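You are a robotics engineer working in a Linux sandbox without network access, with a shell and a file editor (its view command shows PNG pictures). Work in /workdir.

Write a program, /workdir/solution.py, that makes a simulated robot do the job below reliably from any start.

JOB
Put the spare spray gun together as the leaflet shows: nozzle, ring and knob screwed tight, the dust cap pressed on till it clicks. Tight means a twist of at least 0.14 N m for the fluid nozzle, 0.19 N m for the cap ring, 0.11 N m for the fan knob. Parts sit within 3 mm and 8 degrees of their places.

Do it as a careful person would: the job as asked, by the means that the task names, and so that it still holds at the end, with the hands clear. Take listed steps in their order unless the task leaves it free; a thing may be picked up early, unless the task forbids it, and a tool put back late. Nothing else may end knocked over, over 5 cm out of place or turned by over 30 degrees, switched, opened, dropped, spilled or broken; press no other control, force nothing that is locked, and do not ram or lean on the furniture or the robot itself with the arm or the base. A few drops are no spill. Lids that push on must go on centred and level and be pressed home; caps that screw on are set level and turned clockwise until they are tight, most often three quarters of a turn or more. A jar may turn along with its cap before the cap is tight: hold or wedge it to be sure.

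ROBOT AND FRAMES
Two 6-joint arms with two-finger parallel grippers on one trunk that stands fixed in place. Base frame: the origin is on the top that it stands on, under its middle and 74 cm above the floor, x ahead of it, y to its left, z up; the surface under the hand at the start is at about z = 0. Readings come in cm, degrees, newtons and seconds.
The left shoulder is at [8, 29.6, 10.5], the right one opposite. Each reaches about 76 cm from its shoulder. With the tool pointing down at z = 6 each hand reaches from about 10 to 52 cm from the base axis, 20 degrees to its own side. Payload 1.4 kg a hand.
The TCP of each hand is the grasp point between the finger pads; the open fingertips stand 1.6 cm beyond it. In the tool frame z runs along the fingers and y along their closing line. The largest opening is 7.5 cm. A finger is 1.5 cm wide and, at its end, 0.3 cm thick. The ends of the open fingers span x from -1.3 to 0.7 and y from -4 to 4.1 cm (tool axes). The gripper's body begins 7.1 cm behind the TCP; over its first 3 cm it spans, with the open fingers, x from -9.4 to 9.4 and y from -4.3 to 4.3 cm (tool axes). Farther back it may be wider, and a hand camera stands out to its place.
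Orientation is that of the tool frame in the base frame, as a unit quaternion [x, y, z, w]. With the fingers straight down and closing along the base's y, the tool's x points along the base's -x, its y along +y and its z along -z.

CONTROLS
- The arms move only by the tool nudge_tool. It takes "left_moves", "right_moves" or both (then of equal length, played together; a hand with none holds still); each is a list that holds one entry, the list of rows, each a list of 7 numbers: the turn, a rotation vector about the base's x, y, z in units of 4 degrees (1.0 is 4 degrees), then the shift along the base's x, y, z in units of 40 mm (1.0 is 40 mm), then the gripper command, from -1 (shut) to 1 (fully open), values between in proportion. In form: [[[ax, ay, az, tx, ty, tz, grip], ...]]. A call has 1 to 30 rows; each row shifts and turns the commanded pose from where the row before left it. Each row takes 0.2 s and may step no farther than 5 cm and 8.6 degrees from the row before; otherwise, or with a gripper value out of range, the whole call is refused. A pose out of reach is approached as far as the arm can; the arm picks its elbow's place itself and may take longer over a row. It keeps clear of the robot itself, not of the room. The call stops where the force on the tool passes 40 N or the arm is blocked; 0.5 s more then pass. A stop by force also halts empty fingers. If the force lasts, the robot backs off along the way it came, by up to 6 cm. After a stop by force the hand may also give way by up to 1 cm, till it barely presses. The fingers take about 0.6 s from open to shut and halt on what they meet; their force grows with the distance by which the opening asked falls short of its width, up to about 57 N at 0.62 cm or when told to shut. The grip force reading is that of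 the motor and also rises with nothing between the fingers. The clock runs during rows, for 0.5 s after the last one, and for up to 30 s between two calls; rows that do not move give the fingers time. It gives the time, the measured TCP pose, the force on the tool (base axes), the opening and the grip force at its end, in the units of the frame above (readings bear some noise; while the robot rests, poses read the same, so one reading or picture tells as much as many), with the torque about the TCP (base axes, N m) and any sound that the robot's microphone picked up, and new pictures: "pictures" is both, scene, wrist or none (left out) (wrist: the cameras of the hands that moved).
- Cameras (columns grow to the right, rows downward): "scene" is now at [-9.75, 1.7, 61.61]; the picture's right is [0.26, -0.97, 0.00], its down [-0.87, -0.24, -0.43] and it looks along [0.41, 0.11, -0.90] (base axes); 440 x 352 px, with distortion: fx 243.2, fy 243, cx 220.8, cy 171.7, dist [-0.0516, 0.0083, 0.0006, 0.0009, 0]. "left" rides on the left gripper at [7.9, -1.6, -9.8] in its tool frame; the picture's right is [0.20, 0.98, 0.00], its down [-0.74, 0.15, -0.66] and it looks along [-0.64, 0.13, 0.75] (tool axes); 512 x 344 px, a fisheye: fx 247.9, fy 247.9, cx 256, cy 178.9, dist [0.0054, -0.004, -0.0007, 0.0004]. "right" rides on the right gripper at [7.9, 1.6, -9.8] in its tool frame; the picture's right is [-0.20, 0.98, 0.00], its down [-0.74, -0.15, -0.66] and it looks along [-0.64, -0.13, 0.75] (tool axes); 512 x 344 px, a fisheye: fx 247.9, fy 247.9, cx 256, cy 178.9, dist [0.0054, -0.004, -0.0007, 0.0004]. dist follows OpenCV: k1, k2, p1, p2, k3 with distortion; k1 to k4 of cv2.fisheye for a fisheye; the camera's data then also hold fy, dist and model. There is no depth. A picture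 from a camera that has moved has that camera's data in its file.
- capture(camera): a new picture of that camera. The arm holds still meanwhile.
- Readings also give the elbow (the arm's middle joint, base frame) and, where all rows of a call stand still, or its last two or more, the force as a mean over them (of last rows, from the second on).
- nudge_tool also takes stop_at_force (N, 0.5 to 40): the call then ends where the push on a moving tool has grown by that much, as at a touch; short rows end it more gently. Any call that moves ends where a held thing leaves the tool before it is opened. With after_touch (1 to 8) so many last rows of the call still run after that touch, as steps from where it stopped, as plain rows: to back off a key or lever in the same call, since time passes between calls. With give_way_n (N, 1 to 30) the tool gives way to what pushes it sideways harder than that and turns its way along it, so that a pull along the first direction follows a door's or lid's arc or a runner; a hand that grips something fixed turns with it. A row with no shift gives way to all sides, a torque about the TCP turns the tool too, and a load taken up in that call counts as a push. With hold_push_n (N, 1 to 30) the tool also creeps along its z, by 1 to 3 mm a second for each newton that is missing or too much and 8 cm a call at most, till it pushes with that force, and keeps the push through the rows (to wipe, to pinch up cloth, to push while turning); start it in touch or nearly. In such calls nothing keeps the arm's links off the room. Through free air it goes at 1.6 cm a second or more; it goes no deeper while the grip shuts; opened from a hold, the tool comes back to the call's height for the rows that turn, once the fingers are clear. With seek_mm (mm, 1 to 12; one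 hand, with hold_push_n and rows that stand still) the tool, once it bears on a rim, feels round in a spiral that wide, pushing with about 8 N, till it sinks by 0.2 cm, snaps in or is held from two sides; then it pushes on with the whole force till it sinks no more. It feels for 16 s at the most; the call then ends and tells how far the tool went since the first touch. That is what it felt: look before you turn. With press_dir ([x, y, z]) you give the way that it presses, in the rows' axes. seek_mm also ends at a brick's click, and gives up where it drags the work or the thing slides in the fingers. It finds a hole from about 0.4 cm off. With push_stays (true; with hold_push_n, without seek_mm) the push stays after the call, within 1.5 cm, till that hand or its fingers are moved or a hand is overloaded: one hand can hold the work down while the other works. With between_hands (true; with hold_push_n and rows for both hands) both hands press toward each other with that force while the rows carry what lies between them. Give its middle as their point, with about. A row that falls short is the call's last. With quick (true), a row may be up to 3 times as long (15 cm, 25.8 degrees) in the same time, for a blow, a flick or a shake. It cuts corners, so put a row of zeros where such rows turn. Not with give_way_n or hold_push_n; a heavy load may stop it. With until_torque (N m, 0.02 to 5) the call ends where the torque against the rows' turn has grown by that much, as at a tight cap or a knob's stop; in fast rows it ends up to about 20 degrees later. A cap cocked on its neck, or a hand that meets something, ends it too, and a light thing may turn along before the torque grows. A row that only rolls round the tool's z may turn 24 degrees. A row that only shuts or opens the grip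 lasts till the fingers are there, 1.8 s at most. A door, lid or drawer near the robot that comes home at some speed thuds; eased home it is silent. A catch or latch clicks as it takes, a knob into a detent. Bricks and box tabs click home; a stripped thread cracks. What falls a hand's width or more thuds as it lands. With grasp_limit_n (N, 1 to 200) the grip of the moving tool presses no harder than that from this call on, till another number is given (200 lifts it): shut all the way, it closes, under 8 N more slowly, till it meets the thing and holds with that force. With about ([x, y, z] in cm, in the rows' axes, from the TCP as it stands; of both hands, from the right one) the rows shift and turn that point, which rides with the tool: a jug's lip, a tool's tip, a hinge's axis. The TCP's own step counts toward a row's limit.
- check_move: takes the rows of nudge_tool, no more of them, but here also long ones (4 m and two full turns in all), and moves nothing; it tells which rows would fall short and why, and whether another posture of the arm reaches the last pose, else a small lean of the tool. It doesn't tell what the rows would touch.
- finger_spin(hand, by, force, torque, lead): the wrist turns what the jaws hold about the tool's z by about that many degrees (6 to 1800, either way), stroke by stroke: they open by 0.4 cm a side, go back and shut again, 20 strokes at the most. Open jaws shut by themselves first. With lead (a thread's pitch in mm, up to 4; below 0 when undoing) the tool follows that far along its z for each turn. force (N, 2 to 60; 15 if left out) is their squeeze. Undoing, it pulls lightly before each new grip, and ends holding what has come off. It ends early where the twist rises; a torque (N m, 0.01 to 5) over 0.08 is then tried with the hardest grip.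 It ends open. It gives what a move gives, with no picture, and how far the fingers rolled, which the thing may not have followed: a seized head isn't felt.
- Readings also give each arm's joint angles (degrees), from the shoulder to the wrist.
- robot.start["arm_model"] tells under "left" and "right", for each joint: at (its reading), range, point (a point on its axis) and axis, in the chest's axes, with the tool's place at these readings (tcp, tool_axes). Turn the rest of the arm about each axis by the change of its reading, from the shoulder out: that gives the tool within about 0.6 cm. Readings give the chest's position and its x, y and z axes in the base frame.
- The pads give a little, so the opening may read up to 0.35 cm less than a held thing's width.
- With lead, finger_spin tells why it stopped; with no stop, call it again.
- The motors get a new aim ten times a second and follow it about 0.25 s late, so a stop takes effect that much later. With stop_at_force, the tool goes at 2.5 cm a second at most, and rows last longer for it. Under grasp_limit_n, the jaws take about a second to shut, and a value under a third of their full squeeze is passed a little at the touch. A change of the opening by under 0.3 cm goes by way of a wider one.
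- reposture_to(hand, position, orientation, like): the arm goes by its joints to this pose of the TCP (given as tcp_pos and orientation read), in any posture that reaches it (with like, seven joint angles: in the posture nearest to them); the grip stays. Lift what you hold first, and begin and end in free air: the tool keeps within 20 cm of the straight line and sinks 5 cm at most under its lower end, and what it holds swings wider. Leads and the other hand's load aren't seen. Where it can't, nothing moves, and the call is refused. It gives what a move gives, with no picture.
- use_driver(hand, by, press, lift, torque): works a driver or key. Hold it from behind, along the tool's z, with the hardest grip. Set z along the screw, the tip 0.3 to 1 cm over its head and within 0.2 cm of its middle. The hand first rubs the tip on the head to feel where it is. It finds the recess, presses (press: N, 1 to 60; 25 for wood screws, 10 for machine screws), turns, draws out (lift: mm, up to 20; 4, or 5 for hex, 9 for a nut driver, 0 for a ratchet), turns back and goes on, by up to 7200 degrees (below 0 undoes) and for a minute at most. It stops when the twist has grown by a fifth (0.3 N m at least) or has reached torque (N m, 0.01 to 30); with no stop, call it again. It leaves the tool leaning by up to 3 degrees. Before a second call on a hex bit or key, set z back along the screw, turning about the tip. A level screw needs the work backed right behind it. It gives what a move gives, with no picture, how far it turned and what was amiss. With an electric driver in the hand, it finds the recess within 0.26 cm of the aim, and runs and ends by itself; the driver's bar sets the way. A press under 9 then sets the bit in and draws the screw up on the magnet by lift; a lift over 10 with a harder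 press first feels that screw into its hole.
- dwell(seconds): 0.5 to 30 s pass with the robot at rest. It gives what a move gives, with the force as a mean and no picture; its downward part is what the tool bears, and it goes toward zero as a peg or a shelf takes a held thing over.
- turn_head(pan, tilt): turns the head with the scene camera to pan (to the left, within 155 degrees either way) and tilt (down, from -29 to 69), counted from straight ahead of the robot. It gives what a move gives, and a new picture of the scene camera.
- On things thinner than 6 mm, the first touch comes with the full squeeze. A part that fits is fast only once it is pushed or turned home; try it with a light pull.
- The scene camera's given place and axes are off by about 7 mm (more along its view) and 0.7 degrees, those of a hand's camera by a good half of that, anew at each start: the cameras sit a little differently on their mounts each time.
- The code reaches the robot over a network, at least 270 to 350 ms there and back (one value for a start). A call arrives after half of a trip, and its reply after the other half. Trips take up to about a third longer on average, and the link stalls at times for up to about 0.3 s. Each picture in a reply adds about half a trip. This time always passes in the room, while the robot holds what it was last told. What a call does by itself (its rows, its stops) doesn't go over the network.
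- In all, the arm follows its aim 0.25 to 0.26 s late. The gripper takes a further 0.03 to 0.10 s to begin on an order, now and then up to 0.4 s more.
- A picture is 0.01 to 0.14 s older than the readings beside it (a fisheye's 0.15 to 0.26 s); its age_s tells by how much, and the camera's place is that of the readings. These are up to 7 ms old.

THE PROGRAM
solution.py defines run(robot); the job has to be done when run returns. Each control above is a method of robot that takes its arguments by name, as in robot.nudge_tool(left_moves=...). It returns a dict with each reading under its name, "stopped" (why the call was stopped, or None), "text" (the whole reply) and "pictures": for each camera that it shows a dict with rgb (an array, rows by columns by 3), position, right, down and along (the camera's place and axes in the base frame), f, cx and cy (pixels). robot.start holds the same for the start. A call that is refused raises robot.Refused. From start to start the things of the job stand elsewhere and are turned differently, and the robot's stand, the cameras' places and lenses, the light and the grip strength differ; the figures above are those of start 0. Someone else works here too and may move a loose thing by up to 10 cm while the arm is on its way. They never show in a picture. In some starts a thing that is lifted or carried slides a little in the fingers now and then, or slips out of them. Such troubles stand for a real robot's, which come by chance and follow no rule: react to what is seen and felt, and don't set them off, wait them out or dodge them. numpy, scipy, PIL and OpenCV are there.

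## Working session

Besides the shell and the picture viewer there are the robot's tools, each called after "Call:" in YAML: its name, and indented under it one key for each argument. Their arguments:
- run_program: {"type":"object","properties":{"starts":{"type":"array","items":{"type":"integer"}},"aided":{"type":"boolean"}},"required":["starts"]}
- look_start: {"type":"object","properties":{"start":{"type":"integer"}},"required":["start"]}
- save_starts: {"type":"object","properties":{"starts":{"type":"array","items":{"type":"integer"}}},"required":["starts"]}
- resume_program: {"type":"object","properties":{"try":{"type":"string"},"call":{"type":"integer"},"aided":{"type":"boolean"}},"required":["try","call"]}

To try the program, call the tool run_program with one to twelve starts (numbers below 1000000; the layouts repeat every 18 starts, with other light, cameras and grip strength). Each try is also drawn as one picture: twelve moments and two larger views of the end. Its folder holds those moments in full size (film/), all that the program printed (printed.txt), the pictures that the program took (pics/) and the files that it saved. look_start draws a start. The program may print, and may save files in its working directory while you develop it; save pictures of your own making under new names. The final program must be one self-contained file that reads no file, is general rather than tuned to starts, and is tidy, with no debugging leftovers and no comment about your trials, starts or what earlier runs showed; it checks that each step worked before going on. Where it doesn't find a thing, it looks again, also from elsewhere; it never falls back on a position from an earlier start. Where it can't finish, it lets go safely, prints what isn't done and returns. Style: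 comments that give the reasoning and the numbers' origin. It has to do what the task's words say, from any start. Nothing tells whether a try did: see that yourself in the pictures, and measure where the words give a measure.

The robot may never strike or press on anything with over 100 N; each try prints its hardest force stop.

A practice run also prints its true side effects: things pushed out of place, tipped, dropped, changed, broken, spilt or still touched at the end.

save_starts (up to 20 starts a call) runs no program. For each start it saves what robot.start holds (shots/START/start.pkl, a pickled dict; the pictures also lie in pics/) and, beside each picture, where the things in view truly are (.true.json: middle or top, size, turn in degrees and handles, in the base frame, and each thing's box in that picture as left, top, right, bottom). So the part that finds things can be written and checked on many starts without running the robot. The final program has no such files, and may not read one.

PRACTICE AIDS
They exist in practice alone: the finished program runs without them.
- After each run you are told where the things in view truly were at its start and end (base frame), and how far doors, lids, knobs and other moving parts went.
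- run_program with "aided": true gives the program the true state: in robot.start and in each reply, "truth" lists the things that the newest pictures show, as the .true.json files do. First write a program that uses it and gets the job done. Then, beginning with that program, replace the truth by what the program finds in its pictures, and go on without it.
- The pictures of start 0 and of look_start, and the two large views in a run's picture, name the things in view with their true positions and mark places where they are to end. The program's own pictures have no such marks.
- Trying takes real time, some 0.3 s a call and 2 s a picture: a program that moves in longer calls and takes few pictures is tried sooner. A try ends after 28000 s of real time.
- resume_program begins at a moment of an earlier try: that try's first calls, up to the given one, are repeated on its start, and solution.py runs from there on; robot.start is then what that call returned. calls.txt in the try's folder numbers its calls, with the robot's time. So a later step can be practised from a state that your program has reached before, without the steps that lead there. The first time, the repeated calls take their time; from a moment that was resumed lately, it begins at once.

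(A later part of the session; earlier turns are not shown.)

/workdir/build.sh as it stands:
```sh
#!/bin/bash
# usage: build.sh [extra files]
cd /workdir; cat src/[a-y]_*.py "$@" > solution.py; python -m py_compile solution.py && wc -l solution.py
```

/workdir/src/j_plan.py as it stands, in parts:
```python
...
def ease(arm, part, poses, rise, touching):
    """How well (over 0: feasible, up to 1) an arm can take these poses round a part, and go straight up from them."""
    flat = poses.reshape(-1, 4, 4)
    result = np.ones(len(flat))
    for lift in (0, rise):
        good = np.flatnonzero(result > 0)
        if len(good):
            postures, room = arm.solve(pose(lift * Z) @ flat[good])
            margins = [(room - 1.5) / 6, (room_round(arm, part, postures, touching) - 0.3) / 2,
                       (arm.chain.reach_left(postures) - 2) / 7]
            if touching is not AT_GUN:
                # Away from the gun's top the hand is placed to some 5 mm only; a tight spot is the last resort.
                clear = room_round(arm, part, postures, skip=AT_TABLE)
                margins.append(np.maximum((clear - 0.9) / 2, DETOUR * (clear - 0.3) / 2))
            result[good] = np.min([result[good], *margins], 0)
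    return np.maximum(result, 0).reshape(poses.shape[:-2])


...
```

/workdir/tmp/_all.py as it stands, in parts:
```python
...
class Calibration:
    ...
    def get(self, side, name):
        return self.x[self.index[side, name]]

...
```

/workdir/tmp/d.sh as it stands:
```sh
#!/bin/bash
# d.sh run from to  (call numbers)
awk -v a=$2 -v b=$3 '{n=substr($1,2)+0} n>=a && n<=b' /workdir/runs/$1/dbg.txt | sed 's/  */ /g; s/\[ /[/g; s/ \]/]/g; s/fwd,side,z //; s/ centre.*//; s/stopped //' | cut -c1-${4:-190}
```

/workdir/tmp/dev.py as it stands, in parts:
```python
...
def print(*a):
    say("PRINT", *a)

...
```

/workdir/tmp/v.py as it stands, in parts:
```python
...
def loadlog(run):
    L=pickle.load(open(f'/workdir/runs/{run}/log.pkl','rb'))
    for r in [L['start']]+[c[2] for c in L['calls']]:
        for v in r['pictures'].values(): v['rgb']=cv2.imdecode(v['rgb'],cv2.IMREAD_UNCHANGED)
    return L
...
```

```bash
cd /workdir; grep -h "plan fluid" tmp/dry_old/dry_6.txt tmp/dry_6.txt tmp/dry_old/dry_14.txt tmp/dry_14.txt tmp/dry_0.txt | cut -c1-150 | head -30; sed -i 's/clear = room_round(arm, part, postures, skip=AT_TABLE)/clear = room_round(arm, part, postures, skip=[*AT_TABLE, "stand"])/' src/j_plan.py; ./build.sh; cd tmp; python dry2.py 6
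```

```text
[60 112s]   plan fluid nozzle 0.22 left heading 159 pitch 25 [13.5  43.5   1.11] foot 0.00 lean 0 yaw 129
[60 112s]   plan fluid nozzle 0.00025 left heading -21 pitch -10 [13.5  43.5   1.11] foot 0.00 lean 0 yaw 129
[70 131s]   plan fluid nozzle 0.88 left heading -126 pitch 20 [16.    8.    1.11] foot 0.00 lean 0 yaw 84
[70 131s]   plan fluid nozzle 0.9 left heading -86 pitch 30 [20.   20.    1.11] foot 0.00 lean 0 yaw 64
[70 131s]   plan fluid nozzle 0.97 left heading -85 pitch 20 [20.    0.    1.11] foot 0.00 lean 0 yaw 125
[70 131s]   plan fluid nozzle 0.88 left heading -57 pitch 20 [20.   36.    1.11] foot 0.00 lean 0 yaw -147
[70 131s]   plan fluid nozzle 0.91 left heading -122 pitch 20 [12.   12.    1.11] foot 0.00 lean 0 yaw 88
[70 131s]   plan fluid nozzle 0.88 left heading -16 pitch 20 [32.   32.    1.11] foot 0.00 lean 0 yaw 134
[76 148s]   plan fluid nozzle 0.95 left heading -85 pitch 25 [20.    0.    1.11] foot 0.00 lean 0 yaw 125
[60 123s]   plan fluid nozzle 0.032 right heading 67 pitch 40 [21.6   2.9   1.11] foot 0.00 lean 0 yaw 97
[71 150s]   plan fluid nozzle 0.041 right heading 67 pitch 40 [21.6   2.9   1.11] foot 0.00 lean 0 yaw 97
[60 121s]   plan fluid nozzle 0.00017 right heading 187 pitch -10 [21.6   2.9   1.11] foot 0.00 lean 0 yaw 97
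[71 148s]   plan fluid nozzle 0.0002 right heading 187 pitch -10 [21.6   2.9   1.11] foot 0.00 lean 0 yaw 97
[81 167s]   plan fluid nozzle 0.67 left heading -82 pitch 30 [ 24.   -16.     1.11] foot 0.00 lean 0 yaw -52
[81 167s]   plan fluid nozzle 0.27 right heading -75 pitch 40 [ 28.   -36.     1.11] foot 0.00 lean 0 yaw -105
[81 167s]   plan fluid nozzle 0.3 right heading 7 pitch 40 [ 40.   -32.     1.11] foot 0.00 lean 0 yaw -143
[81 167s]   plan fluid nozzle 0.73 left heading -0 pitch 20 [28.   -4.    1.11] foot 0.00 lean 0 yaw -90
[81 167s]   plan fluid nozzle 0.28 right heading 92 pitch 40 [ 40.   -16.     1.11] foot 0.00 lean 0 yaw 2
[81 167s]   plan fluid nozzle 0.12 left heading -92 pitch 45 [ 20.   -28.     1.11] foot 0.00 lean 0 yaw -122
[87 183s]   plan fluid nozzle 0.74 left heading -0 pitch 20 [28.   -4.    1.11] foot 0.00 lean 0 yaw -90
[60 112s]   plan fluid nozzle 9e-05 left heading 58 pitch -20 [39.   17.    1.11] foot 0.00 lean 0 yaw -32
[70 130s]   plan fluid nozzle 0.95 left heading -39 pitch 25 [16.    4.    1.11] foot 0.00 lean 0 yaw 171
[70 130s]   plan fluid nozzle 0.94 left heading -7 pitch 20 [40.   32.    1.11] foot 0.00 lean 0 yaw -157
[70 130s]   plan fluid nozzle 0.44 left heading -78 pitch 20 [20.   28.    1.11] foot 0.00 lean 0 yaw -48
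[70 130s]   plan fluid nozzle 0.97 left heading -105 pitch 20 [16.   -8.    1.11] foot 0.00 lean 0 yaw -75
[70 130s]   plan fluid nozzle 0.96 left heading -37 pitch 20 [28.   -4.    1.11] foot 0.00 lean 0 yaw 113
[70 130s]   plan fluid nozzle 0.46 left heading -85 pitch 30 [20.   16.    1.11] foot 0.00 lean 0 yaw -175
[75 144s]   plan fluid nozzle 0.96 left heading -99 pitch 20 [16.    4.    1.11] foot 0.00 lean 0 yaw 171
2354 solution.py
the air baffle is on
the nozzle seal is on
the fluid nozzle is on
the air cap is on
the cap ring is on
the dust cap is on
the fan knob is on
the gun is put together
6 calls 354 time 849 cpu 20 relays 0 limits 0 [] 
```

```bash
cd /workdir; ./build.sh tmp/dev.py
```

```text
2474 solution.py
```

Call:
run_program:
  starts: [3,5,7,10,11,17,14,19,20,24,30,34]
  aided: true

```text
start 3: the program ran to its end; ended at 1166 s after 514 calls; force stops 0; side effects: none; picture: runs/023_start3/film.png
truly, at the start (base frame, cm): air baffle middle [12.3, -2.6, 2.2], turned -29.0 degrees; nozzle seal middle [17.8, -5.6, 2.0], turned -29.0 degrees; air cap middle [32.7, -5.4, 1.8], turned -88.0 degrees; fluid nozzle middle [10.7, 5.4, 1.1], turned 166.0 degrees; cap ring middle [23.9, -31.1, 1.4], turned -168.0 degrees; dust cap middle [36.9, -29.8, 1.7], turned -42.0 degrees; fan knob middle [39.6, -24.7, 1.1], turned 21.0 degrees; painted swatch middle [21.6, 51.3, 0.9], turned -20.0 degrees; leaflet middle [51.6, 1.2, 13.3], turned -41.0 degrees; peg board middle [15.0, -4.1, 1.2], turned -29.0 degrees
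truly, at the end (base frame, cm): air cap middle [29.3, -14.5, 17.8], turned -47.0 degrees; cap ring middle [29.3, -14.5, 15.4], turned -97.0 degrees; dust cap middle [29.3, -14.5, 18.6], turned -44.0 degrees; fan knob middle [34.0, -19.2, 13.1], turned 98.0 degrees; painted swatch middle [21.6, 51.3, 0.9], turned -20.0 degrees; leaflet middle [51.6, 1.2, 13.3], turned -41.0 degrees
time 1166.1 calls 514

start 5: the program ran to its end; ended at 1065 s after 433 calls; force stops 0; side effects: none; picture: runs/023_start5/film.png
truly, at the start (base frame, cm): air baffle middle [20.1, 42.3, 2.2], turned -62.0 degrees; nozzle seal middle [23.0, 36.8, 2.0], turned -62.0 degrees; air cap middle [21.2, 9.9, 1.8], turned 95.0 degrees; fluid nozzle middle [34.0, 31.3, 1.1], turned 8.0 degrees; cap ring middle [31.7, 6.7, 1.4], turned -112.0 degrees; dust cap middle [55.2, -1.7, 1.7], turned -13.0 degrees; fan knob middle [18.7, 17.6, 1.1], turned 83.0 degrees; leaflet middle [57.2, 27.8, 13.3], turned -76.0 degrees; peg board middle [21.5, 39.7, 1.2], turned -62.0 degrees; sealed lacquer tin middle [70.5, -34.0, 3.9], turned -130.0 degrees
truly, at the end (base frame, cm): cap ring middle [30.5, 19.0, 15.4], turned -86.0 degrees; dust cap middle [30.5, 19.0, 18.6], turned -5.0 degrees; fan knob middle [30.5, 12.4, 13.1], turned 117.0 degrees; peg board middle [21.5, 39.7, 1.2], turned -62.0 degrees; leaflet middle [57.2, 27.8, 13.3], turned -76.0 degrees
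time 1064.5 calls 433

start 7: the program ran to its end; ended at 1028 s after 410 calls; force stops 0; side effects: none; picture: runs/023_start7/film.png
truly, at the start (base frame, cm): air baffle middle [26.2, 27.3, 2.2], turned -81.0 degrees; nozzle seal middle [27.1, 21.2, 2.0], turned -81.0 degrees; air cap middle [42.2, -31.4, 1.8], turned -123.0 degrees; fluid nozzle middle [38.1, 12.1, 1.1], turned -83.0 degrees; cap ring middle [23.7, -19.7, 1.4], turned 97.0 degrees; dust cap middle [15.4, -8.4, 1.7], turned 4.0 degrees; fan knob middle [31.1, -29.7, 1.1], turned 82.0 degrees; peg board middle [26.6, 24.3, 1.2], turned -81.0 degrees; leaflet middle [54.1, 5.8, 13.3], turned -87.0 degrees; sealed lacquer tin middle [65.5, -49.0, 3.9], turned -130.0 degrees; painted swatch middle [66.5, 56.0, 0.9], turned -65.0 degrees
truly, at the end (base frame, cm): air baffle middle [25.5, 4.1, 15.6], turned -82.0 degrees; nozzle seal middle [25.4, 4.0, 16.2], turned -128.0 degrees; air cap middle [25.5, 4.0, 17.8], turned -87.0 degrees; fluid nozzle middle [25.5, 4.0, 17.5], turned -111.0 degrees; cap ring middle [25.5, 4.0, 15.4], turned 164.0 degrees; dust cap middle [25.5, 4.0, 18.6], turned -40.0 degrees; fan knob middle [25.5, -2.6, 13.1], turned 155.0 degrees; peg board middle [26.6, 24.3, 1.2], turned -81.0 degrees; leaflet middle [54.1, 5.8, 13.3], turned -87.0 degrees
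time 1027.6 calls 410

start 10: the program ran to its end; ended at 1099 s after 463 calls; force stops 0; side effects: none; picture: runs/023_start10/film.png
truly, at the start (base frame, cm): air baffle middle [16.5, 4.4, 2.2], turned -81.0 degrees; air cap middle [26.0, -29.0, 1.8], turned 40.0 degrees; fluid nozzle middle [35.0, -25.4, 1.1], turned -128.0 degrees; cap ring middle [37.7, -7.0, 1.4], turned 74.0 degrees; dust cap middle [50.1, -23.6, 1.7], turned -51.0 degrees; fan knob middle [30.1, -1.3, 1.1], turned -44.0 degrees; painted swatch middle [21.6, 51.3, 0.9], turned -20.0 degrees; leaflet middle [54.4, 0.4, 13.3], turned -51.0 degrees; peg board middle [17.0, 1.4, 1.2], turned -81.0 degrees
truly, at the end (base frame, cm): cap ring middle [29.3, -14.5, 15.4], turned 91.0 degrees; dust cap middle [29.3, -14.5, 18.6], turned -45.0 degrees; fan knob middle [34.0, -19.2, 13.1], turned -67.0 degrees; painted swatch middle [21.6, 51.3, 0.9], turned -20.0 degrees
time 1098.6 calls 463

start 11: the program ran to its end; ended at 1196 s after 539 calls; force stops 0; side effects: none; picture: runs/023_start11/film.png
truly, at the start (base frame, cm): air baffle middle [33.5, 18.1, 2.2], turned -83.0 degrees; nozzle seal middle [34.2, 12.0, 2.0], turned -83.0 degrees; air cap middle [14.7, 7.0, 1.8], turned -77.0 degrees; fluid nozzle middle [17.5, -5.9, 1.1], turned 20.0 degrees; cap ring middle [27.4, -21.5, 1.4], turned 104.0 degrees; fan knob middle [16.6, -23.2, 1.1], turned 137.0 degrees; peg board middle [33.9, 15.2, 1.2], turned -83.0 degrees; leaflet middle [56.5, 7.9, 13.3], turned -94.0 degrees; sealed lacquer tin middle [65.5, -49.0, 3.9], turned -130.0 degrees; painted swatch middle [66.5, 56.0, 0.9], turned -65.0 degrees
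truly, at the end (base frame, cm): cap ring middle [25.5, 4.0, 15.4], turned -161.0 degrees; dust cap middle [25.5, 4.0, 18.6], turned 11.0 degrees; fan knob middle [25.5, -2.6, 13.1], turned -84.0 degrees; peg board middle [33.9, 15.1, 1.2], turned -83.0 degrees; leaflet middle [56.5, 7.9, 13.3], turned -94.0 degrees
time 1196.0 calls 539

start 17: the program ran to its end; ended at 1115 s after 469 calls; force stops 0; side effects: none; picture: runs/023_start17/film.png
truly, at the start (base frame, cm): air baffle middle [14.4, -6.9, 2.2], turned -69.0 degrees; nozzle seal middle [16.6, -12.7, 2.0], turned -69.0 degrees; fluid nozzle middle [48.0, -14.3, 1.1], turned -151.0 degrees; cap ring middle [43.6, -34.7, 1.4], turned -113.0 degrees; dust cap middle [52.1, -35.9, 1.7], turned 129.0 degrees; fan knob middle [35.0, -32.5, 1.1], turned 115.0 degrees; painted swatch middle [28.6, 44.2, 0.9], turned -20.0 degrees; peg board middle [15.5, -9.7, 1.2], turned -69.0 degrees; leaflet middle [60.3, 0.2, 13.3], turned -51.0 degrees
truly, at the end (base frame, cm): fluid nozzle middle [36.4, -21.6, 17.5], turned -165.0 degrees; cap ring middle [36.4, -21.6, 15.4], turned -179.0 degrees; dust cap middle [36.4, -21.6, 18.6], turned 134.0 degrees; fan knob middle [41.1, -26.2, 13.1], turned 155.0 degrees; painted swatch middle [28.6, 44.2, 0.9], turned -20.0 degrees; peg board middle [15.5, -9.7, 1.2], turned -69.0 degrees
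time 1114.7 calls 469

start 14: the program ran to its end; ended at 1051 s after 421 calls; force stops 0; side effects: none; picture: runs/023_start14/film.png
truly, at the start (base frame, cm): air baffle middle [21.2, 38.1, 2.2], turned -122.0 degrees; air cap middle [31.8, -24.9, 1.8], turned -149.0 degrees; fluid nozzle middle [21.6, 2.9, 1.1], turned 97.0 degrees; cap ring middle [14.7, -4.7, 1.4], turned 160.0 degrees; dust cap middle [33.9, 7.8, 1.7], turned 91.0 degrees; fan knob middle [28.5, 28.4, 1.1], turned -122.0 degrees; leaflet middle [53.5, 22.7, 13.3], turned -88.0 degrees; peg board middle [19.6, 35.6, 1.2], turned -122.0 degrees; sealed lacquer tin middle [65.5, -39.0, 3.9], turned -130.0 degrees
truly, at the end (base frame, cm): cap ring middle [25.5, 14.0, 15.4], turned -163.0 degrees; dust cap middle [25.5, 14.0, 18.6], turned 34.0 degrees; fan knob middle [25.5, 7.4, 13.1], turned 168.0 degrees; peg board middle [19.6, 35.6, 1.2], turned -122.0 degrees; leaflet middle [53.5, 22.7, 13.3], turned -88.0 degrees
time 1050.6 calls 421

start 19: the program ran to its end; ended at 956 s after 405 calls; force stops 0; side effects: none; picture: runs/023_start19/film.png
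truly, at the start (base frame, cm): air baffle middle [29.5, 30.0, 2.2], turned -59.0 degrees; nozzle seal middle [32.8, 24.7, 2.0], turned -59.0 degrees; air cap middle [27.6, -23.4, 1.8], turned -117.0 degrees; fluid nozzle middle [21.2, 32.0, 1.1], turned 136.0 degrees; cap ring middle [41.8, 4.2, 1.4], turned -16.0 degrees; dust cap middle [11.6, -11.5, 1.7], turned 149.0 degrees; fan knob middle [44.7, 22.4, 1.1], turned -168.0 degrees; peg board middle [31.1, 27.4, 1.2], turned -59.0 degrees; leaflet middle [61.0, 13.1, 13.3], turned -87.0 degrees; sealed lacquer tin middle [70.5, -44.0, 3.9], turned -130.0 degrees
truly, at the end (base frame, cm): cap ring middle [30.5, 9.0, 15.4], turned 60.0 degrees; dust cap middle [30.5, 9.0, 18.6], turned -160.0 degrees; fan knob middle [30.5, 2.4, 13.1], turned 136.0 degrees; peg board middle [31.1, 27.4, 1.2], turned -59.0 degrees; leaflet middle [61.0, 13.1, 13.3], turned -87.0 degrees
time 956.0 calls 405

start 20: the program ran to its end; ended at 1081 s after 438 calls; force stops 0; side effects: none; picture: runs/023_start20/film.png
truly, at the start (base frame, cm): air baffle middle [26.6, 21.1, 2.2], turned -90.0 degrees; nozzle seal middle [26.6, 14.9, 2.0], turned -90.0 degrees; air cap middle [20.2, 6.2, 1.8], turned 96.0 degrees; fluid nozzle middle [40.3, 1.3, 1.1], turned 143.0 degrees; cap ring middle [35.7, -15.1, 1.4], turned -46.0 degrees; dust cap middle [42.0, -33.6, 1.7], turned 75.0 degrees; fan knob middle [40.2, 11.3, 1.1], turned -102.0 degrees; peg board middle [26.6, 18.1, 1.2], turned -90.0 degrees; leaflet middle [61.2, -6.1, 13.3], turned -104.0 degrees; sealed lacquer tin middle [70.5, -49.0, 3.9], turned -130.0 degrees; painted swatch middle [71.5, 56.0, 0.9], turned -65.0 degrees
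truly, at the end (base frame, cm): air cap middle [30.5, 4.0, 17.8], turned 88.0 degrees; fluid nozzle middle [30.5, 4.0, 17.5], turned -158.0 degrees; cap ring middle [30.5, 4.0, 15.4], turned -51.0 degrees; dust cap middle [30.5, 4.0, 18.6], turned 150.0 degrees; fan knob middle [30.5, -2.6, 13.1], turned -151.0 degrees; peg board middle [26.6, 18.1, 1.2], turned -90.0 degrees
time 1080.4 calls 438

start 24: the program ran to its end; ended at 1347 s after 552 calls; force stops 0; side effects: none; picture: runs/023_start24/film.png
truly, at the start (base frame, cm): air baffle middle [33.5, 45.9, 2.2], turned -91.0 degrees; nozzle seal middle [33.4, 39.7, 2.0], turned -91.0 degrees; air cap middle [31.3, -18.2, 1.8], turned -149.0 degrees; fluid nozzle middle [13.5, 43.5, 1.1], turned 129.0 degrees; cap ring middle [24.1, 28.6, 1.4], turned -65.0 degrees; dust cap middle [13.5, -7.0, 1.7], turned 29.0 degrees; fan knob middle [28.3, 3.4, 1.1], turned 75.0 degrees; leaflet middle [55.5, 7.7, 13.3], turned -86.0 degrees; peg board middle [33.5, 42.9, 1.2], turned -91.0 degrees; sealed lacquer tin middle [70.5, -34.0, 3.9], turned -130.0 degrees
truly, at the end (base frame, cm): cap ring middle [30.5, 19.0, 15.4], turned -38.0 degrees; dust cap middle [30.5, 19.0, 18.6], turned 81.0 degrees; fan knob middle [30.5, 12.4, 13.1], turned 129.0 degrees; peg board middle [33.5, 42.9, 1.2], turned -91.0 degrees; leaflet middle [55.5, 7.7, 13.3], turned -86.0 degrees
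time 1347.1 calls 552

start 30: the program ran to its end; ended at 1037 s after 399 calls; force stops 0; side effects: none; picture: runs/023_start30/film.png
truly, at the start (base frame, cm): air baffle middle [36.0, 33.8, 2.2], turned -87.0 degrees; nozzle seal middle [36.3, 27.6, 2.0], turned -87.0 degrees; air cap middle [10.7, -14.8, 1.8], turned 115.0 degrees; fluid nozzle middle [26.0, 4.3, 1.1], turned 13.0 degrees; cap ring middle [9.5, -5.0, 1.4], turned -133.0 degrees; dust cap middle [16.7, 11.2, 1.7], turned 97.0 degrees; fan knob middle [31.4, 0.5, 1.1], turned -40.0 degrees; peg board middle [36.2, 30.8, 1.2], turned -87.0 degrees; leaflet middle [61.3, 6.4, 13.3], turned -72.0 degrees; sealed lacquer tin middle [70.5, -39.0, 3.9], turned -130.0 degrees
truly, at the end (base frame, cm): cap ring middle [30.5, 14.0, 15.4], turned 18.0 degrees; dust cap middle [30.5, 14.0, 18.6], turned 172.0 degrees; fan knob middle [30.5, 7.4, 13.1], turned -81.0 degrees; peg board middle [36.2, 30.8, 1.2], turned -87.0 degrees
time 1037.2 calls 399

start 34: the program ran to its end; ended at 998 s after 406 calls; force stops 0; side effects: none; picture: runs/023_start34/film.png
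truly, at the start (base frame, cm): air baffle middle [31.3, 46.8, 2.2], turned -89.0 degrees; nozzle seal middle [31.4, 40.6, 2.0], turned -89.0 degrees; air cap middle [25.3, 3.4, 1.8], turned 55.0 degrees; fluid nozzle middle [22.3, 30.3, 1.1], turned -130.0 degrees; cap ring middle [21.3, -15.4, 1.4], turned -179.0 degrees; dust cap middle [37.6, 9.6, 1.7], turned 38.0 degrees; fan knob middle [45.8, 6.6, 1.1], turned 12.0 degrees; peg board middle [31.4, 43.8, 1.2], turned -89.0 degrees; sealed lacquer tin middle [70.5, -34.0, 3.9], turned -130.0 degrees; leaflet middle [57.1, 31.9, 13.3], turned -93.0 degrees
truly, at the end (base frame, cm): cap ring middle [30.5, 19.0, 15.4], turned -142.0 degrees; dust cap middle [30.5, 19.0, 18.6], turned 8.0 degrees; fan knob middle [30.5, 12.4, 13.1], turned 30.0 degrees; peg board middle [31.4, 43.8, 1.2], turned -89.0 degrees; leaflet middle [57.1, 31.9, 13.3], turned -93.0 degrees
time 998.1 calls 406
```

```bash
cd /workdir; for s in 3 5 7 10 11 17 14 19 20 24 30 34; do echo "== $s: $(grep PRINT runs/023_start$s/dbg.txt | grep -v 'is on$' | sed 's/PRINT //' | tr '\n' ';' | cut -c1-600)"; done; cat tmp/j2.py; python tmp/j2.py "air cap" $(for s in 3 5 7 10 11 17 14 19 20 24 30 34; do echo 023_start$s; done)
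```

```text
== 3: [514 1166s] the gun is put together;
== 5: [433 1064s] the gun is put together;
== 7: [410 1028s] the gun is put together;
== 10: [65 125s] the fluid nozzle is not where it was seen;[463 1099s] the gun is put together;
== 11: [328 703s] the dust cap did not click;[345 726s] the dust cap did not click;[361 748s] the dust cap did not click;[378 771s] the dust cap did not click;[394 793s] the dust cap did not click;[411 817s] the dust cap did not click;[539 1196s] the gun is put together;
== 17: [67 129s] the fluid nozzle is not where it was seen;[469 1115s] the gun is put together;
== 14: [421 1051s] the gun is put together;
== 19: [405 956s] the gun is put together;
== 20: [438 1080s] the gun is put together;
== 24: [358 770s] the left arm stopped in row 4 (left hand): the held thing left the tool; the commanded pose is now the measured one;[359 771s] the fan knob slipped out of the fingers;[382 832s] the left arm stopped in row 11 (left hand): the held thing left the tool; the commanded pose is now the measured one;[383 834s] the fan knob slipped out of the fingers;[552 1347s] the gun is put together;
== 30: [399 1037s] the gun is put together;
== 34: [406 998s] the gun is put together;
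from v import *
import sys
for run in sys.argv[2:]:
    L=loadlog(run); last=None; out=[]
    for i,(n,kw,r) in enumerate(L['calls']):
        t=r.get('truth') or []
        t=t['things'] if isinstance(t,dict) else t
        for x in t:
            if x['name']==sys.argv[1] and x['centre'][2]>15:
                v=(x['yaw'],x['tilt'],x['centre'][2])
                if v!=last: out.append(f"{i+1}:{v}")
                last=v
    print(run,*out)
023_start3 170:(-45.0, 1, 22.4) 172:(-45.0, 1, 20.8) 175:(-45.0, 2, 19.5) 177:(-45.0, 2, 19.7) 178:(-46.0, 2, 19.7) 179:(-45.0, 2, 19.5) 180:(-45.0, 1, 18.7) 181:(-45.0, 1, 17.9) 182:(-45.0, 2, 17.9) 184:(-46.0, 1, 17.8) 248:(-46.0, 0, 17.8) 253:(-47.0, 0, 17.8) 281:(-47.0, 1, 17.8) 282:(-47.0, 0, 17.8)
023_start5 161:(87.0, 1, 22.3) 163:(88.0, 1, 20.8) 165:(88.0, 1, 19.5) 167:(88.0, 1, 19.6) 168:(88.0, 1, 18.9) 169:(88.0, 1, 18.2) 170:(88.0, 2, 17.8) 171:(88.0, 2, 17.9) 172:(88.0, 1, 17.8) 259:(87.0, 0, 17.8) 261:(88.0, 0, 17.8) 262:(87.0, 0, 17.8)
023_start7 161:(-88.0, 0, 22.5) 162:(-88.0, 1, 22.5) 163:(-89.0, 1, 20.6) 165:(-89.0, 1, 20.7) 167:(-88.0, 0, 19.6) 169:(-88.0, 0, 19.0) 170:(-88.0, 0, 18.3) 171:(-89.0, 1, 17.8) 174:(-88.0, 1, 17.8) 204:(-87.0, 1, 17.8) 205:(-82.0, 0, 17.8) 206:(-81.0, 0, 17.8) 264:(-89.0, 0, 17.8) 266:(-88.0, 0, 17.8) 288:(-88.0, 1, 17.8) 290:(-88.0, 0, 17.8) 291:(-87.0, 1, 17.8)
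023_start10 166:(134.0, 1, 22.4) 168:(134.0, 1, 20.8) 170:(135.0, 1, 20.8) 171:(134.0, 1, 19.5) 173:(134.0, 1, 19.6) 174:(133.0, 1, 19.5) 175:(134.0, 1, 18.8) 176:(134.0, 2, 18.0) 177:(134.0, 2, 17.8) 178:(135.0, 2, 17.9) 179:(134.0, 1, 17.8)
023_start11 154:(-91.0, 0, 22.2) 156:(-91.0, 0, 20.7) 158:(-92.0, 1, 20.7) 159:(-91.0, 1, 19.6) 161:(-91.0, 1, 19.5) 163:(-91.0, 0, 18.8) 164:(-91.0, 0, 18.1) 165:(-91.0, 1, 17.8) 204:(-87.0, 0, 17.8) 205:(-86.0, 0, 17.8) 267:(-86.0, 1, 17.8) 268:(-89.0, 1, 17.8) 308:(-88.0, 0, 17.8) 309:(-87.0, 0, 17.8)
023_start17 160:(-45.0, 0, 22.7) 162:(-45.0, 0, 20.6) 165:(-46.0, 1, 20.8) 167:(-46.0, 1, 19.5) 170:(-45.0, 1, 19.6) 172:(-46.0, 1, 18.9) 173:(-46.0, 1, 18.2) 174:(-45.0, 1, 17.8) 176:(-45.0, 0, 17.8)
023_start14 196:(-89.0, 2, 22.4) 198:(-89.0, 1, 20.3) 200:(-90.0, 2, 20.8) 201:(-89.0, 2, 20.0) 203:(-89.0, 2, 19.5) 204:(-90.0, 2, 18.9) 205:(-90.0, 1, 18.3) 206:(-90.0, 2, 17.8) 208:(-90.0, 1, 17.8) 273:(-90.0, 0, 17.8) 308:(-89.0, 0, 17.8)
023_start19 159:(-91.0, 2, 22.3) 161:(-91.0, 2, 20.9) 163:(-91.0, 2, 20.8) 164:(-90.0, 2, 19.5) 167:(-91.0, 2, 19.6) 168:(-90.0, 2, 19.6) 171:(-91.0, 2, 19.2) 172:(-91.0, 2, 18.6) 173:(-91.0, 2, 18.0) 174:(-91.0, 3, 17.9) 176:(-91.0, 1, 17.8) 240:(-91.0, 0, 17.8) 272:(-92.0, 0, 17.8)
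023_start20 159:(89.0, 1, 22.6) 161:(88.0, 0, 20.6) 163:(88.0, 1, 20.7) 164:(87.0, 1, 20.7) 165:(88.0, 1, 19.6) 167:(89.0, 1, 19.6) 168:(92.0, 2, 19.5) 170:(92.0, 2, 19.6) 171:(92.0, 2, 19.3) 172:(92.0, 2, 18.7) 173:(92.0, 1, 18.0) 174:(92.0, 2, 17.8) 175:(92.0, 2, 17.9) 176:(92.0, 1, 17.8) 184:(92.0, 2, 17.9) 185:(89.0, 2, 17.9) 187:(88.0, 0, 17.8) 225:(88.0, 1, 17.8) 226:(87.0, 1, 17.8) 315:(88.0, 0, 17.8)
023_start24 203:(-89.0, 1, 22.6) 205:(-89.0, 0, 20.8) 207:(-88.0, 1, 20.8) 208:(-89.0, 1, 20.6) 209:(-89.0, 1, 20.8) 212:(-89.0, 0, 19.6) 214:(-89.0, 1, 19.6) 216:(-88.0, 1, 18.8) 217:(-88.0, 1, 18.0) 218:(-88.0, 2, 17.9) 220:(-87.0, 0, 17.8) 231:(-92.0, 0, 17.8) 329:(-92.0, 1, 17.8)
023_start30 159:(-89.0, 0, 22.6) 161:(-89.0, 1, 20.5) 163:(-89.0, 1, 20.7) 164:(-88.0, 0, 19.6) 165:(-88.0, 1, 19.6) 167:(-88.0, 1, 19.5) 168:(-89.0, 1, 18.8) 169:(-88.0, 1, 18.2) 170:(-89.0, 1, 17.8) 171:(-88.0, 1, 18.0) 172:(-88.0, 0, 17.8)
023_start34 153:(91.0, 1, 22.5) 154:(92.0, 1, 22.5) 155:(93.0, 0, 20.8) 157:(92.0, 0, 20.7) 158:(93.0, 0, 19.4) 160:(93.0, 1, 19.6) 161:(92.0, 1, 19.0) 162:(92.0, 0, 18.3) 163:(92.0, 1, 17.8) 189:(93.0, 1, 17.8) 264:(94.0, 1, 17.8) 265:(95.0, 0, 17.8)
```

```bash
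cd /workdir; tmp/d.sh 023_start11 296 440 200
```

```text
[296 655s] shut 3.57 45 F [-0.3 0.3 0.5]
[299 659s] load True change [-0.03 0. 0.03 0.17 -0.05 -0.01] 3.57 TRUE [32.4, -11.8, 6.5] foot 4.8 yaw -19.0 tilt 0
[301 664s] horns 0.5 gun y 91 TRUE [25.5, 4.0, 17.8] foot 16.0 yaw -89.0 tilt 1
[301 664s] load True change [-0.02 0.01 0.02 0.21 -0.05 -0.02] [-0.14 0.17 21.93] lean [-0. 0.13] yaw 136 F [-1.1 -3.8 -5.3] gap 3.57 TRUE [25.3, 4.0, 23.6] foot 21.8 yaw 7.0 tilt 0
[303 666s] horns 0.4 gun y 91 TRUE [25.5, 4.0, 17.8] foot 16.0 yaw -89.0 tilt 1
[303 666s] load True change [-0.01 0. 0. -0.18 -0.07 -0.01] [-0.15 -0.08 19.84] lean [0.12 -0.14] yaw 135 F [1.3 3.3 1.2] gap 3.57 TRUE [25.5, 3.9, 21.5] foot 19.7 yaw 7.0 tilt 0
[305 670s] from [0.04 0. 20.03] lean [-0.54 -0.05] yaw 136 F [1.8 1.4 2.5] gap 3.57
[306 672s] sink [-0. -0.01 19.07] lean [-0.02 0.24] yaw 136 F [1.6 2.7 1.7] gap 3.57
[307 673s] sink [-0.07 -0.03 18.14] lean [-0.04 -0.] yaw 136 F [0.8 2.7 1.5] gap 3.57
[308 675s] sink [-0.05 0.09 17.38] lean [0.18 0.04] yaw 136 F [2.8 1.6 0.8] gap 3.57
[309 677s] sink [-0.05 -0.06 17.05] lean [-0.32 0.06] yaw 135 F [1. 2.8 4.8] gap 3.57
[313 682s] sits dust cap [-0.01 -0.04 18.79] foot 17.06 lean 1 yaw 135 TRUE [25.5, 4.0, 18.7] foot 17.0 yaw 7.0 tilt 0
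[319 691s] regrip dust cap right pitch -35 [112. 8.] gap 3.57
[328 703s] sits dust cap [-0.02 -0.04 18.79] foot 17.07 lean 1 yaw 135 TRUE [25.5, 4.0, 18.7] foot 17.0 yaw 8.0 tilt 0
[328 703s] sounds ['', ''] TRUE [25.5, 4.0, 17.8] foot 16.0 yaw -87.0 tilt 0
[328 703s] PRINT the dust cap did not click
[336 714s] regrip dust cap right pitch -35 [112. 8.] gap 3.57
[345 726s] sits dust cap [-0.02 -0.04 18.79] foot 17.06 lean 0 yaw 135 TRUE [25.5, 4.0, 18.7] foot 17.0 yaw 9.0 tilt 0
[345 726s] sounds ['', ''] TRUE [25.5, 4.0, 17.8] foot 16.0 yaw -87.0 tilt 0
[345 726s] PRINT the dust cap did not click
[352 736s] regrip dust cap right pitch -35 [112. 8.] gap 3.57
[361 748s] sits dust cap [-0.02 -0.04 18.8] foot 17.07 lean 0 yaw 135 TRUE [25.5, 4.0, 18.7] foot 17.0 yaw 10.0 tilt 0
[361 748s] sounds ['', ''] TRUE [25.5, 4.0, 17.8] foot 16.0 yaw -87.0 tilt 0
[361 748s] PRINT the dust cap did not click
[369 759s] regrip dust cap right pitch -35 [112. 8.] gap 3.57
[378 771s] sits dust cap [-0.02 -0.04 18.78] foot 17.06 lean 0 yaw 135 TRUE [25.5, 4.0, 18.7] foot 17.0 yaw 10.0 tilt 0
[378 771s] sounds ['', ''] TRUE [25.5, 4.0, 17.8] foot 16.0 yaw -87.0 tilt 0
[378 771s] PRINT the dust cap did not click
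[385 781s] regrip dust cap right pitch -35 [112. 8.] gap 3.57
[394 793s] sits dust cap [-0.01 -0.04 18.79] foot 17.06 lean 0 yaw 135 TRUE [25.5, 4.0, 18.7] foot 17.0 yaw 10.0 tilt 0
[394 793s] sounds ['', ''] TRUE [25.5, 4.0, 17.8] foot 16.0 yaw -87.0 tilt 0
[394 793s] PRINT the dust cap did not click
[402 805s] regrip dust cap right pitch -35 [112. 8.] gap 3.57
[411 817s] sits dust cap [-0.03 -0.04 18.79] foot 17.07 lean 0 yaw 135 TRUE [25.5, 4.0, 18.7] foot 17.0 yaw 11.0 tilt 0
[411 817s] sounds ['', ''] TRUE [25.5, 4.0, 17.8] foot 16.0 yaw -87.0 tilt 0
[411 817s] PRINT the dust cap did not click
[419 828s] regrip dust cap right pitch -35 [112. 8.] gap 3.57
[425 837s] sounds ['', 'popsnap'] TRUE [25.5, 4.0, 17.8] foot 16.0 yaw -87.0 tilt 0
[425 837s] PRINT the dust cap is on
[425 837s] plan fan knob 0.044 left heading -124 pitch 45 [16.86 -23.76 1.09] foot -0.01 lean 0 yaw 0
[426 843s] take fan knob
[429 851s] look 0.98 [16.46 -23.3 1.21] foot 0.11 lean 0 yaw 0 TRUE [16.6, -23.2, 1.1] foot 0.0 yaw 137.0 tilt 0
[431 853s] look 0.56 [16.49 -23.28 1.29] foot 0.19 lean 0 yaw -0 TRUE [16.6, -23.2, 1.1] foot 0.0 yaw 137.0 tilt 0
[433 855s] look 0.06 [16.54 -23.27 1.31] foot 0.21 lean 0 yaw -0 TRUE [16.6, -23.2, 1.1] foot 0.0 yaw 137.0 tilt 0
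[437 862s] shut 2.28 30 F [-0.7 1. -0.4]
[440 865s] load True change [0.04 0.07 0.06 -0.61 0.32 0.01] 2.28 TRUE [16.5, -22.8, 3.6] foot 2.5 yaw 137.0 tilt 3
```

```bash
cd /workdir/tmp; cat j4.py; python j4.py 023_start11 318 328 220;  python j4.py 023_start11 418 425 220; for s in 3 5 7 10 17 14 19 20 24 30 34; do grep "regrip dust\|sounds" ../runs/023_start$s/dbg.txt | cut -c1-70 | tr '\n' ' '; echo; done
```

```text
from v import *
L=loadlog(sys.argv[1]); a,b=int(sys.argv[2]),int(sys.argv[3])
for i,(n,kw,r) in enumerate(L['calls']):
    if a<=i+1<=b and n!='capture':
        side=[k[:-6] for k in kw if k.endswith('_moves')]
        if not side: print(i+1,n); continue
        side=side[0]; rows=np.array(kw[side+'_moves'][0])
        t=r['text']; notes=[l for l in t.split('\n') if not any(l.startswith(k) for k in ('left_','right_','time_s','chest','head','truth'))]
        print(i+1,side[0],len(rows),'d',(rows[:,3:6].sum(0)*4).round(1),'p',r[side+'_tcp_pos'],'q',np.delete(r[side+'_joint angles'],2),' '.join(notes)[:int(sys.argv[4]) if len(sys.argv)>4 else 200])
318 r 2 d [ 0.3 -0.1  0.3] p [25.88, 3.49, 20.21] q [59.2  4.7 86.1 54.2 89.3 -1.7] right joints allow a turn about the tool's z of: [120.0, -120.0]
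319 r 2 d [0. 0. 0.] p [25.92, 3.48, 20.2] q [59.2  4.7 86.2 54.1 89.4 -1.7] right joints allow a turn about the tool's z of: [120.0, -120.0]
320 r 3 d [-0.4 -0.7 -2.8] p [25.85, 3.48, 20.1] q [59.3  4.6 86.6 53.8 89.6 -1.7] right joints allow a turn about the tool's z of: [120.0, -120.0]
321 r 3 d [-0.4 -0.7 -2. ] p [25.89, 3.44, 20.02] q [59.3  4.4 87.1 53.4 89.6 -1.7] right joints allow a turn about the tool's z of: [120.0, -120.0]
322 r 3 d [-0.4 -0.8 -1.9] p [25.87, 3.5, 19.62] q [59.4  4.4 88.  52.5 89.7 -1.7] right joints allow a turn about the tool's z of: [120.0, -120.0]
323 r 3 d [-0.5 -0.8 -1.8] p [25.87, 3.41, 19.3] q [59.3  4.5 88.4 52.5 89.7 -1.7] right joints allow a turn about the tool's z of: [120.0, -120.0]
324 r 3 d [-0.5 -0.9 -1.7] p [25.82, 3.42, 19.2] q [59.4  4.6 88.4 52.6 89.8 -1.7] right joints allow a turn about the tool's z of: [120.0, -120.0]
325 r 3 d [2.1 3.8 9.2] p [25.81, 3.52, 20.15] q [59.4  3.4 88.3 51.9 89.7 -1.4] right joints allow a turn about the tool's z of: [120.0, -120.0]
326 r 2 d [0. 0. 0.] p [25.73, 3.56, 20.12] q [59.6  3.4 88.4 51.9 89.8 -1.3] right joints allow a turn about the tool's z of: [120.0, -120.0]
327 r 5 d [ 0.2 -0.   4.3] p [25.97, 3.4, 23.84] q [59.1  5.4 77.6 60.2 89.4 -1.7] right joints allow a turn about the tool's z of: [120.0, -120.0]
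418 r 2 d [-0.   0.1  0.2] p [25.96, 3.44, 20.25] q [59.2  4.9 85.9 54.4 89.7 -1.6] right joints allow a turn about the tool's z of: [120.0, -120.0]
419 r 2 d [0. 0. 0.] p [25.95, 3.43, 20.35] q [59.1  4.6 86.  54.2 89.5 -1.6] right joints allow a turn about the tool's z of: [120.0, -120.0]
420 r 3 d [-0.4 -0.7 -2.8] p [25.93, 3.44, 20.24] q [59.2  4.7 86.2 54.1 89.7 -1.6] right joints allow a turn about the tool's z of: [120.0, -120.0] heard: pop
421 r 3 d [-0.4 -0.6 -2. ] p [25.91, 3.41, 20.06] q [59.3  4.6 86.7 53.8 89.8 -1.7] right joints allow a turn about the tool's z of: [120.0, -120.0] heard: snap
422 r 3 d [-0.4 -0.7 -1.9] p [25.88, 3.41, 19.9] q [59.4  4.5 87.2 53.3 89.9 -1.6] right joints allow a turn about the tool's z of: [120.0, -120.0]
423 r 2 d [1.1 2.1 6.3] p [25.99, 3.4, 20.2] q [59.1  4.1 87.2 53.1 89.6 -1.5] right joints allow a turn about the tool's z of: [120.0, -120.0]
424 r 2 d [0. 0. 0.] p [25.97, 3.41, 20.2] q [59.1  4.  87.2 53.1 89.4 -1.8] right joints allow a turn about the tool's z of: [120.0, -120.0]
425 r 5 d [ 0.3 -0.1  3.7] p [26.16, 3.23, 23.86] q [58.7  5.8 76.9 61.  89.4 -2.2] right joints allow a turn about the tool's z of: [120.0, -120.0]
[293 627s] regrip dust cap right pitch -35 [ 85. -19.] gap 3.57 [299 636s]   sounds ['', 'snap'] TRUE [29.3, -14.5, 17.8] foot 16.0 ya 
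[308 688s] regrip dust cap left pitch -35 [ 32. -82.] gap 3.58 [314 697s]   sounds ['snap', ''] TRUE [30.5, 19.0, 17.8] foot 16.0 yaw 
[302 684s] regrip dust cap right pitch -45 [116.   2.] gap 3.57 [308 693s]   sounds ['', 'snap'] TRUE [25.5, 4.0, 17.8] foot 16.0 yaw  
[284 640s] regrip dust cap right pitch -35 [ 87. -22.] gap 3.56 [290 649s]   sounds ['', 'snap'] TRUE [29.3, -14.5, 17.8] foot 16.0 ya 
[283 622s] regrip dust cap right pitch -35 [ 73. -41.] gap 3.6 [289 631s]   sounds ['', 'snap'] TRUE [36.4, -21.6, 17.8] foot 16.0 ya 
[320 712s] regrip dust cap left pitch -35 [ 13. -91.] gap 3.59 [326 721s]   sounds ['snap', ''] TRUE [25.5, 14.0, 17.8] foot 16.0 yaw 
[284 604s] regrip dust cap left pitch -35 [ 16. -98.] gap 3.59 [290 613s]   sounds ['snap', ''] TRUE [30.5, 9.0, 17.8] foot 16.0 yaw  
[327 731s] regrip dust cap right pitch -45 [110.  -4.] gap 3.6 [333 740s]   sounds ['', 'snap'] TRUE [30.5, 4.0, 17.8] foot 16.0 yaw  
[340 740s] regrip dust cap left pitch -35 [ 28. -76.] gap 3.56 [346 748s]   sounds ['snap', ''] TRUE [30.5, 19.0, 17.8] foot 16.0 yaw 
[281 668s] regrip dust cap left pitch -30 [ 23. -86.] gap 3.6 [287 678s]   sounds ['snap', ''] TRUE [30.5, 14.0, 17.8] foot 16.0 yaw 
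[275 607s] regrip dust cap left pitch -35 [ 28. -76.] gap 3.59 [281 616s]   sounds ['snap', ''] TRUE [30.5, 19.0, 17.8] foot 16.0 yaw 
```

```bash
cd /workdir/tmp; cat > k12.py <<'EOF'
from v import *
for run in sys.argv[1:]:
    L=loadlog(run)
    print(run,[(i+1,r['heard']) for i,(n,kw,r) in enumerate(L['calls']) if r.get('heard')])
EOF
python k12.py $(cd ../runs; ls -d 023_* 022_start1 022_start14 022_start15); python j2.py "dust cap" 023_start11 023_start3 023_start7 023_start20 | cut -c1-900; grep -h "sits dust" ../runs/02[23]*/dbg.txt | cut -c1-130 | head -40
```

```text
022_start1 [(500, 'snap')]
022_start14 [(381, 'snap')]
022_start15 [(451, 'snap')]
023_start10 [(286, 'snap')]
023_start11 [(311, 'snap'), (420, 'pop'), (421, 'snap')]
023_start14 [(322, 'snap')]
023_start17 [(285, 'snap')]
023_start19 [(286, 'snap')]
023_start20 [(329, 'snap')]
023_start24 [(342, 'snap')]
023_start3 [(295, 'snap')]
023_start30 [(283, 'snap')]
023_start34 [(277, 'snap')]
023_start5 [(310, 'snap')]
023_start7 [(304, 'snap')]
023_start11 300:(7.0, 0, 23.6) 302:(7.0, 0, 21.5) 305:(8.0, 0, 21.7) 306:(7.0, 0, 20.7) 307:(7.0, 0, 19.8) 308:(7.0, 0, 19.0) 309:(7.0, 0, 18.7) 322:(8.0, 0, 18.7) 338:(9.0, 0, 18.7) 356:(10.0, 0, 18.7) 385:(9.0, 0, 18.7) 387:(10.0, 0, 18.7) 406:(11.0, 0, 18.7) 421:(11.0, 0, 18.6)
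023_start3 273:(-43.0, 1, 23.3) 275:(-44.0, 0, 21.6) 277:(-43.0, 0, 21.6) 279:(-44.0, 0, 20.8) 280:(-44.0, 0, 20.1) 281:(-43.0, 0, 19.5) 282:(-43.0, 0, 18.8) 283:(-44.0, 0, 18.7) 294:(-44.0, 1, 18.7) 295:(-44.0, 0, 18.6)
023_start7 282:(-40.0, 0, 23.0) 284:(-40.0, 1, 21.4) 286:(-40.0, 0, 21.5) 287:(-40.0, 1, 20.8) 288:(-40.0, 1, 20.1) 290:(-40.0, 1, 19.6) 291:(-40.0, 1, 18.8) 292:(-40.0, 1, 18.7) 294:(-40.0, 0, 18.7) 302:(-41.0, 0, 18.7) 303:(-41.0, 1, 18.7) 304:(-41.0, 0, 18.6) 306:(-40.0, 0, 18.6)
023_start20 303:(147.0, 0, 23.4) 304:(148.0, 0, 23.4) 305:(148.0, 1, 21.3) 307:(147.0, 0, 22.1) 308:(147.0, 0, 21.6) 309:(148.0, 1, 21.6) 310:(147.0, 0, 21.6) 311:(148.0, 0, 21.3) 312:(148.0, 0, 20.9) 313:(148.0, 0, 20.2) 314:(147.0, 1, 20.1) 315:(148.0, 0, 19.5) 316:(148.0, 1, 18.8) 317:(147.0, 0, 18.7) 319:(149.0, 0, 18.7) 328:(149.0, 1, 18.7) 329:(149.0, 0, 18.6) 331:(150.0, 0, 18.6)
[491 1116s]   sits dust cap [-0.03 -0.03 18.79] foot 17.07 lean 1 yaw -2 TRUE [30.5, 9.0, 18.7] foot 17.0 yaw 167.0 tilt 0
[370 847s]   sits dust cap [-0.07 -0.01 18.77] foot 17.05 lean 1 yaw -52 TRUE [25.5, 14.0, 18.7] foot 17.0 yaw 39.0 tilt 0
[441 1032s]   sits dust cap [-0.02 -0.02 18.76] foot 17.03 lean 1 yaw 77 TRUE [25.5, 4.0, 18.7] foot 17.0 yaw 147.0 tilt 0
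[388 867s]   sits dust cap [-0.    0.02 18.79] foot 17.07 lean 1 yaw -71 TRUE [29.4, -14.5, 18.7] foot 17.0 yaw -118.0 tilt 0
[278 631s]   sits dust cap [-0.04  0.04 18.79] foot 17.06 lean 0 yaw -41 TRUE [29.3, -14.5, 18.7] foot 17.0 yaw -46.0 tilt 0
[313 682s]   sits dust cap [-0.01 -0.04 18.79] foot 17.06 lean 1 yaw 135 TRUE [25.5, 4.0, 18.7] foot 17.0 yaw 7.0 tilt 0
[328 703s]   sits dust cap [-0.02 -0.04 18.79] foot 17.07 lean 1 yaw 135 TRUE [25.5, 4.0, 18.7] foot 17.0 yaw 8.0 tilt 0
[345 726s]   sits dust cap [-0.02 -0.04 18.79] foot 17.06 lean 0 yaw 135 TRUE [25.5, 4.0, 18.7] foot 17.0 yaw 9.0 tilt 0
[361 748s]   sits dust cap [-0.02 -0.04 18.8 ] foot 17.07 lean 0 yaw 135 TRUE [25.5, 4.0, 18.7] foot 17.0 yaw 10.0 tilt 0
[378 771s]   sits dust cap [-0.02 -0.04 18.78] foot 17.06 lean 0 yaw 135 TRUE [25.5, 4.0, 18.7] foot 17.0 yaw 10.0 tilt 0
[394 793s]   sits dust cap [-0.01 -0.04 18.79] foot 17.06 lean 0 yaw 135 TRUE [25.5, 4.0, 18.7] foot 17.0 yaw 10.0 tilt 0
[411 817s]   sits dust cap [-0.03 -0.04 18.79] foot 17.07 lean 0 yaw 135 TRUE [25.5, 4.0, 18.7] foot 17.0 yaw 11.0 tilt 0
[312 696s]   sits dust cap [-0.02 -0.   18.74] foot 17.01 lean 1 yaw -57 TRUE [25.5, 14.0, 18.7] foot 17.0 yaw 34.0 tilt 0
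[276 611s]   sits dust cap [-0.05  0.03 18.79] foot 17.06 lean 0 yaw -38 TRUE [36.4, -21.6, 18.7] foot 17.0 yaw 134.0 tilt 0
[277 595s]   sits dust cap [-0.03  0.01 18.81] foot 17.08 lean 0 yaw 51 TRUE [30.5, 9.0, 18.7] foot 17.0 yaw -160.0 tilt 0
[321 721s]   sits dust cap [-0.01 -0.02 18.77] foot 17.04 lean 1 yaw 74 TRUE [30.5, 4.0, 18.7] foot 17.0 yaw 149.0 tilt 0
[335 731s]   sits dust cap [-0.03  0.02 18.82] foot 17.09 lean 1 yaw 53 TRUE [30.5, 19.0, 18.7] foot 17.0 yaw 81.0 tilt 0
[287 618s]   sits dust cap [-0.01  0.01 18.79] foot 17.06 lean 1 yaw -48 TRUE [29.4, -14.5, 18.7] foot 17.0 yaw -44.0 tilt 0
[275 660s]   sits dust cap [-0.01 -0.   18.8 ] foot 17.07 lean 0 yaw 73 TRUE [30.5, 14.0, 18.7] foot 17.0 yaw 171.0 tilt 0
[270 598s]   sits dust cap [-0.    0.01 18.79] foot 17.07 lean 0 yaw -32 TRUE [30.5, 19.0, 18.7] foot 17.0 yaw 8.0 tilt 0
[303 679s]   sits dust cap [-0.02 -0.01 18.77] foot 17.05 lean 0 yaw 9 TRUE [30.5, 19.0, 18.7] foot 17.0 yaw -5.0 tilt 0
[296 674s]   sits dust cap [-0.02 -0.02 18.8 ] foot 17.08 lean 0 yaw -40 TRUE [25.5, 4.0, 18.7] foot 17.0 yaw -40.0 tilt 0
```

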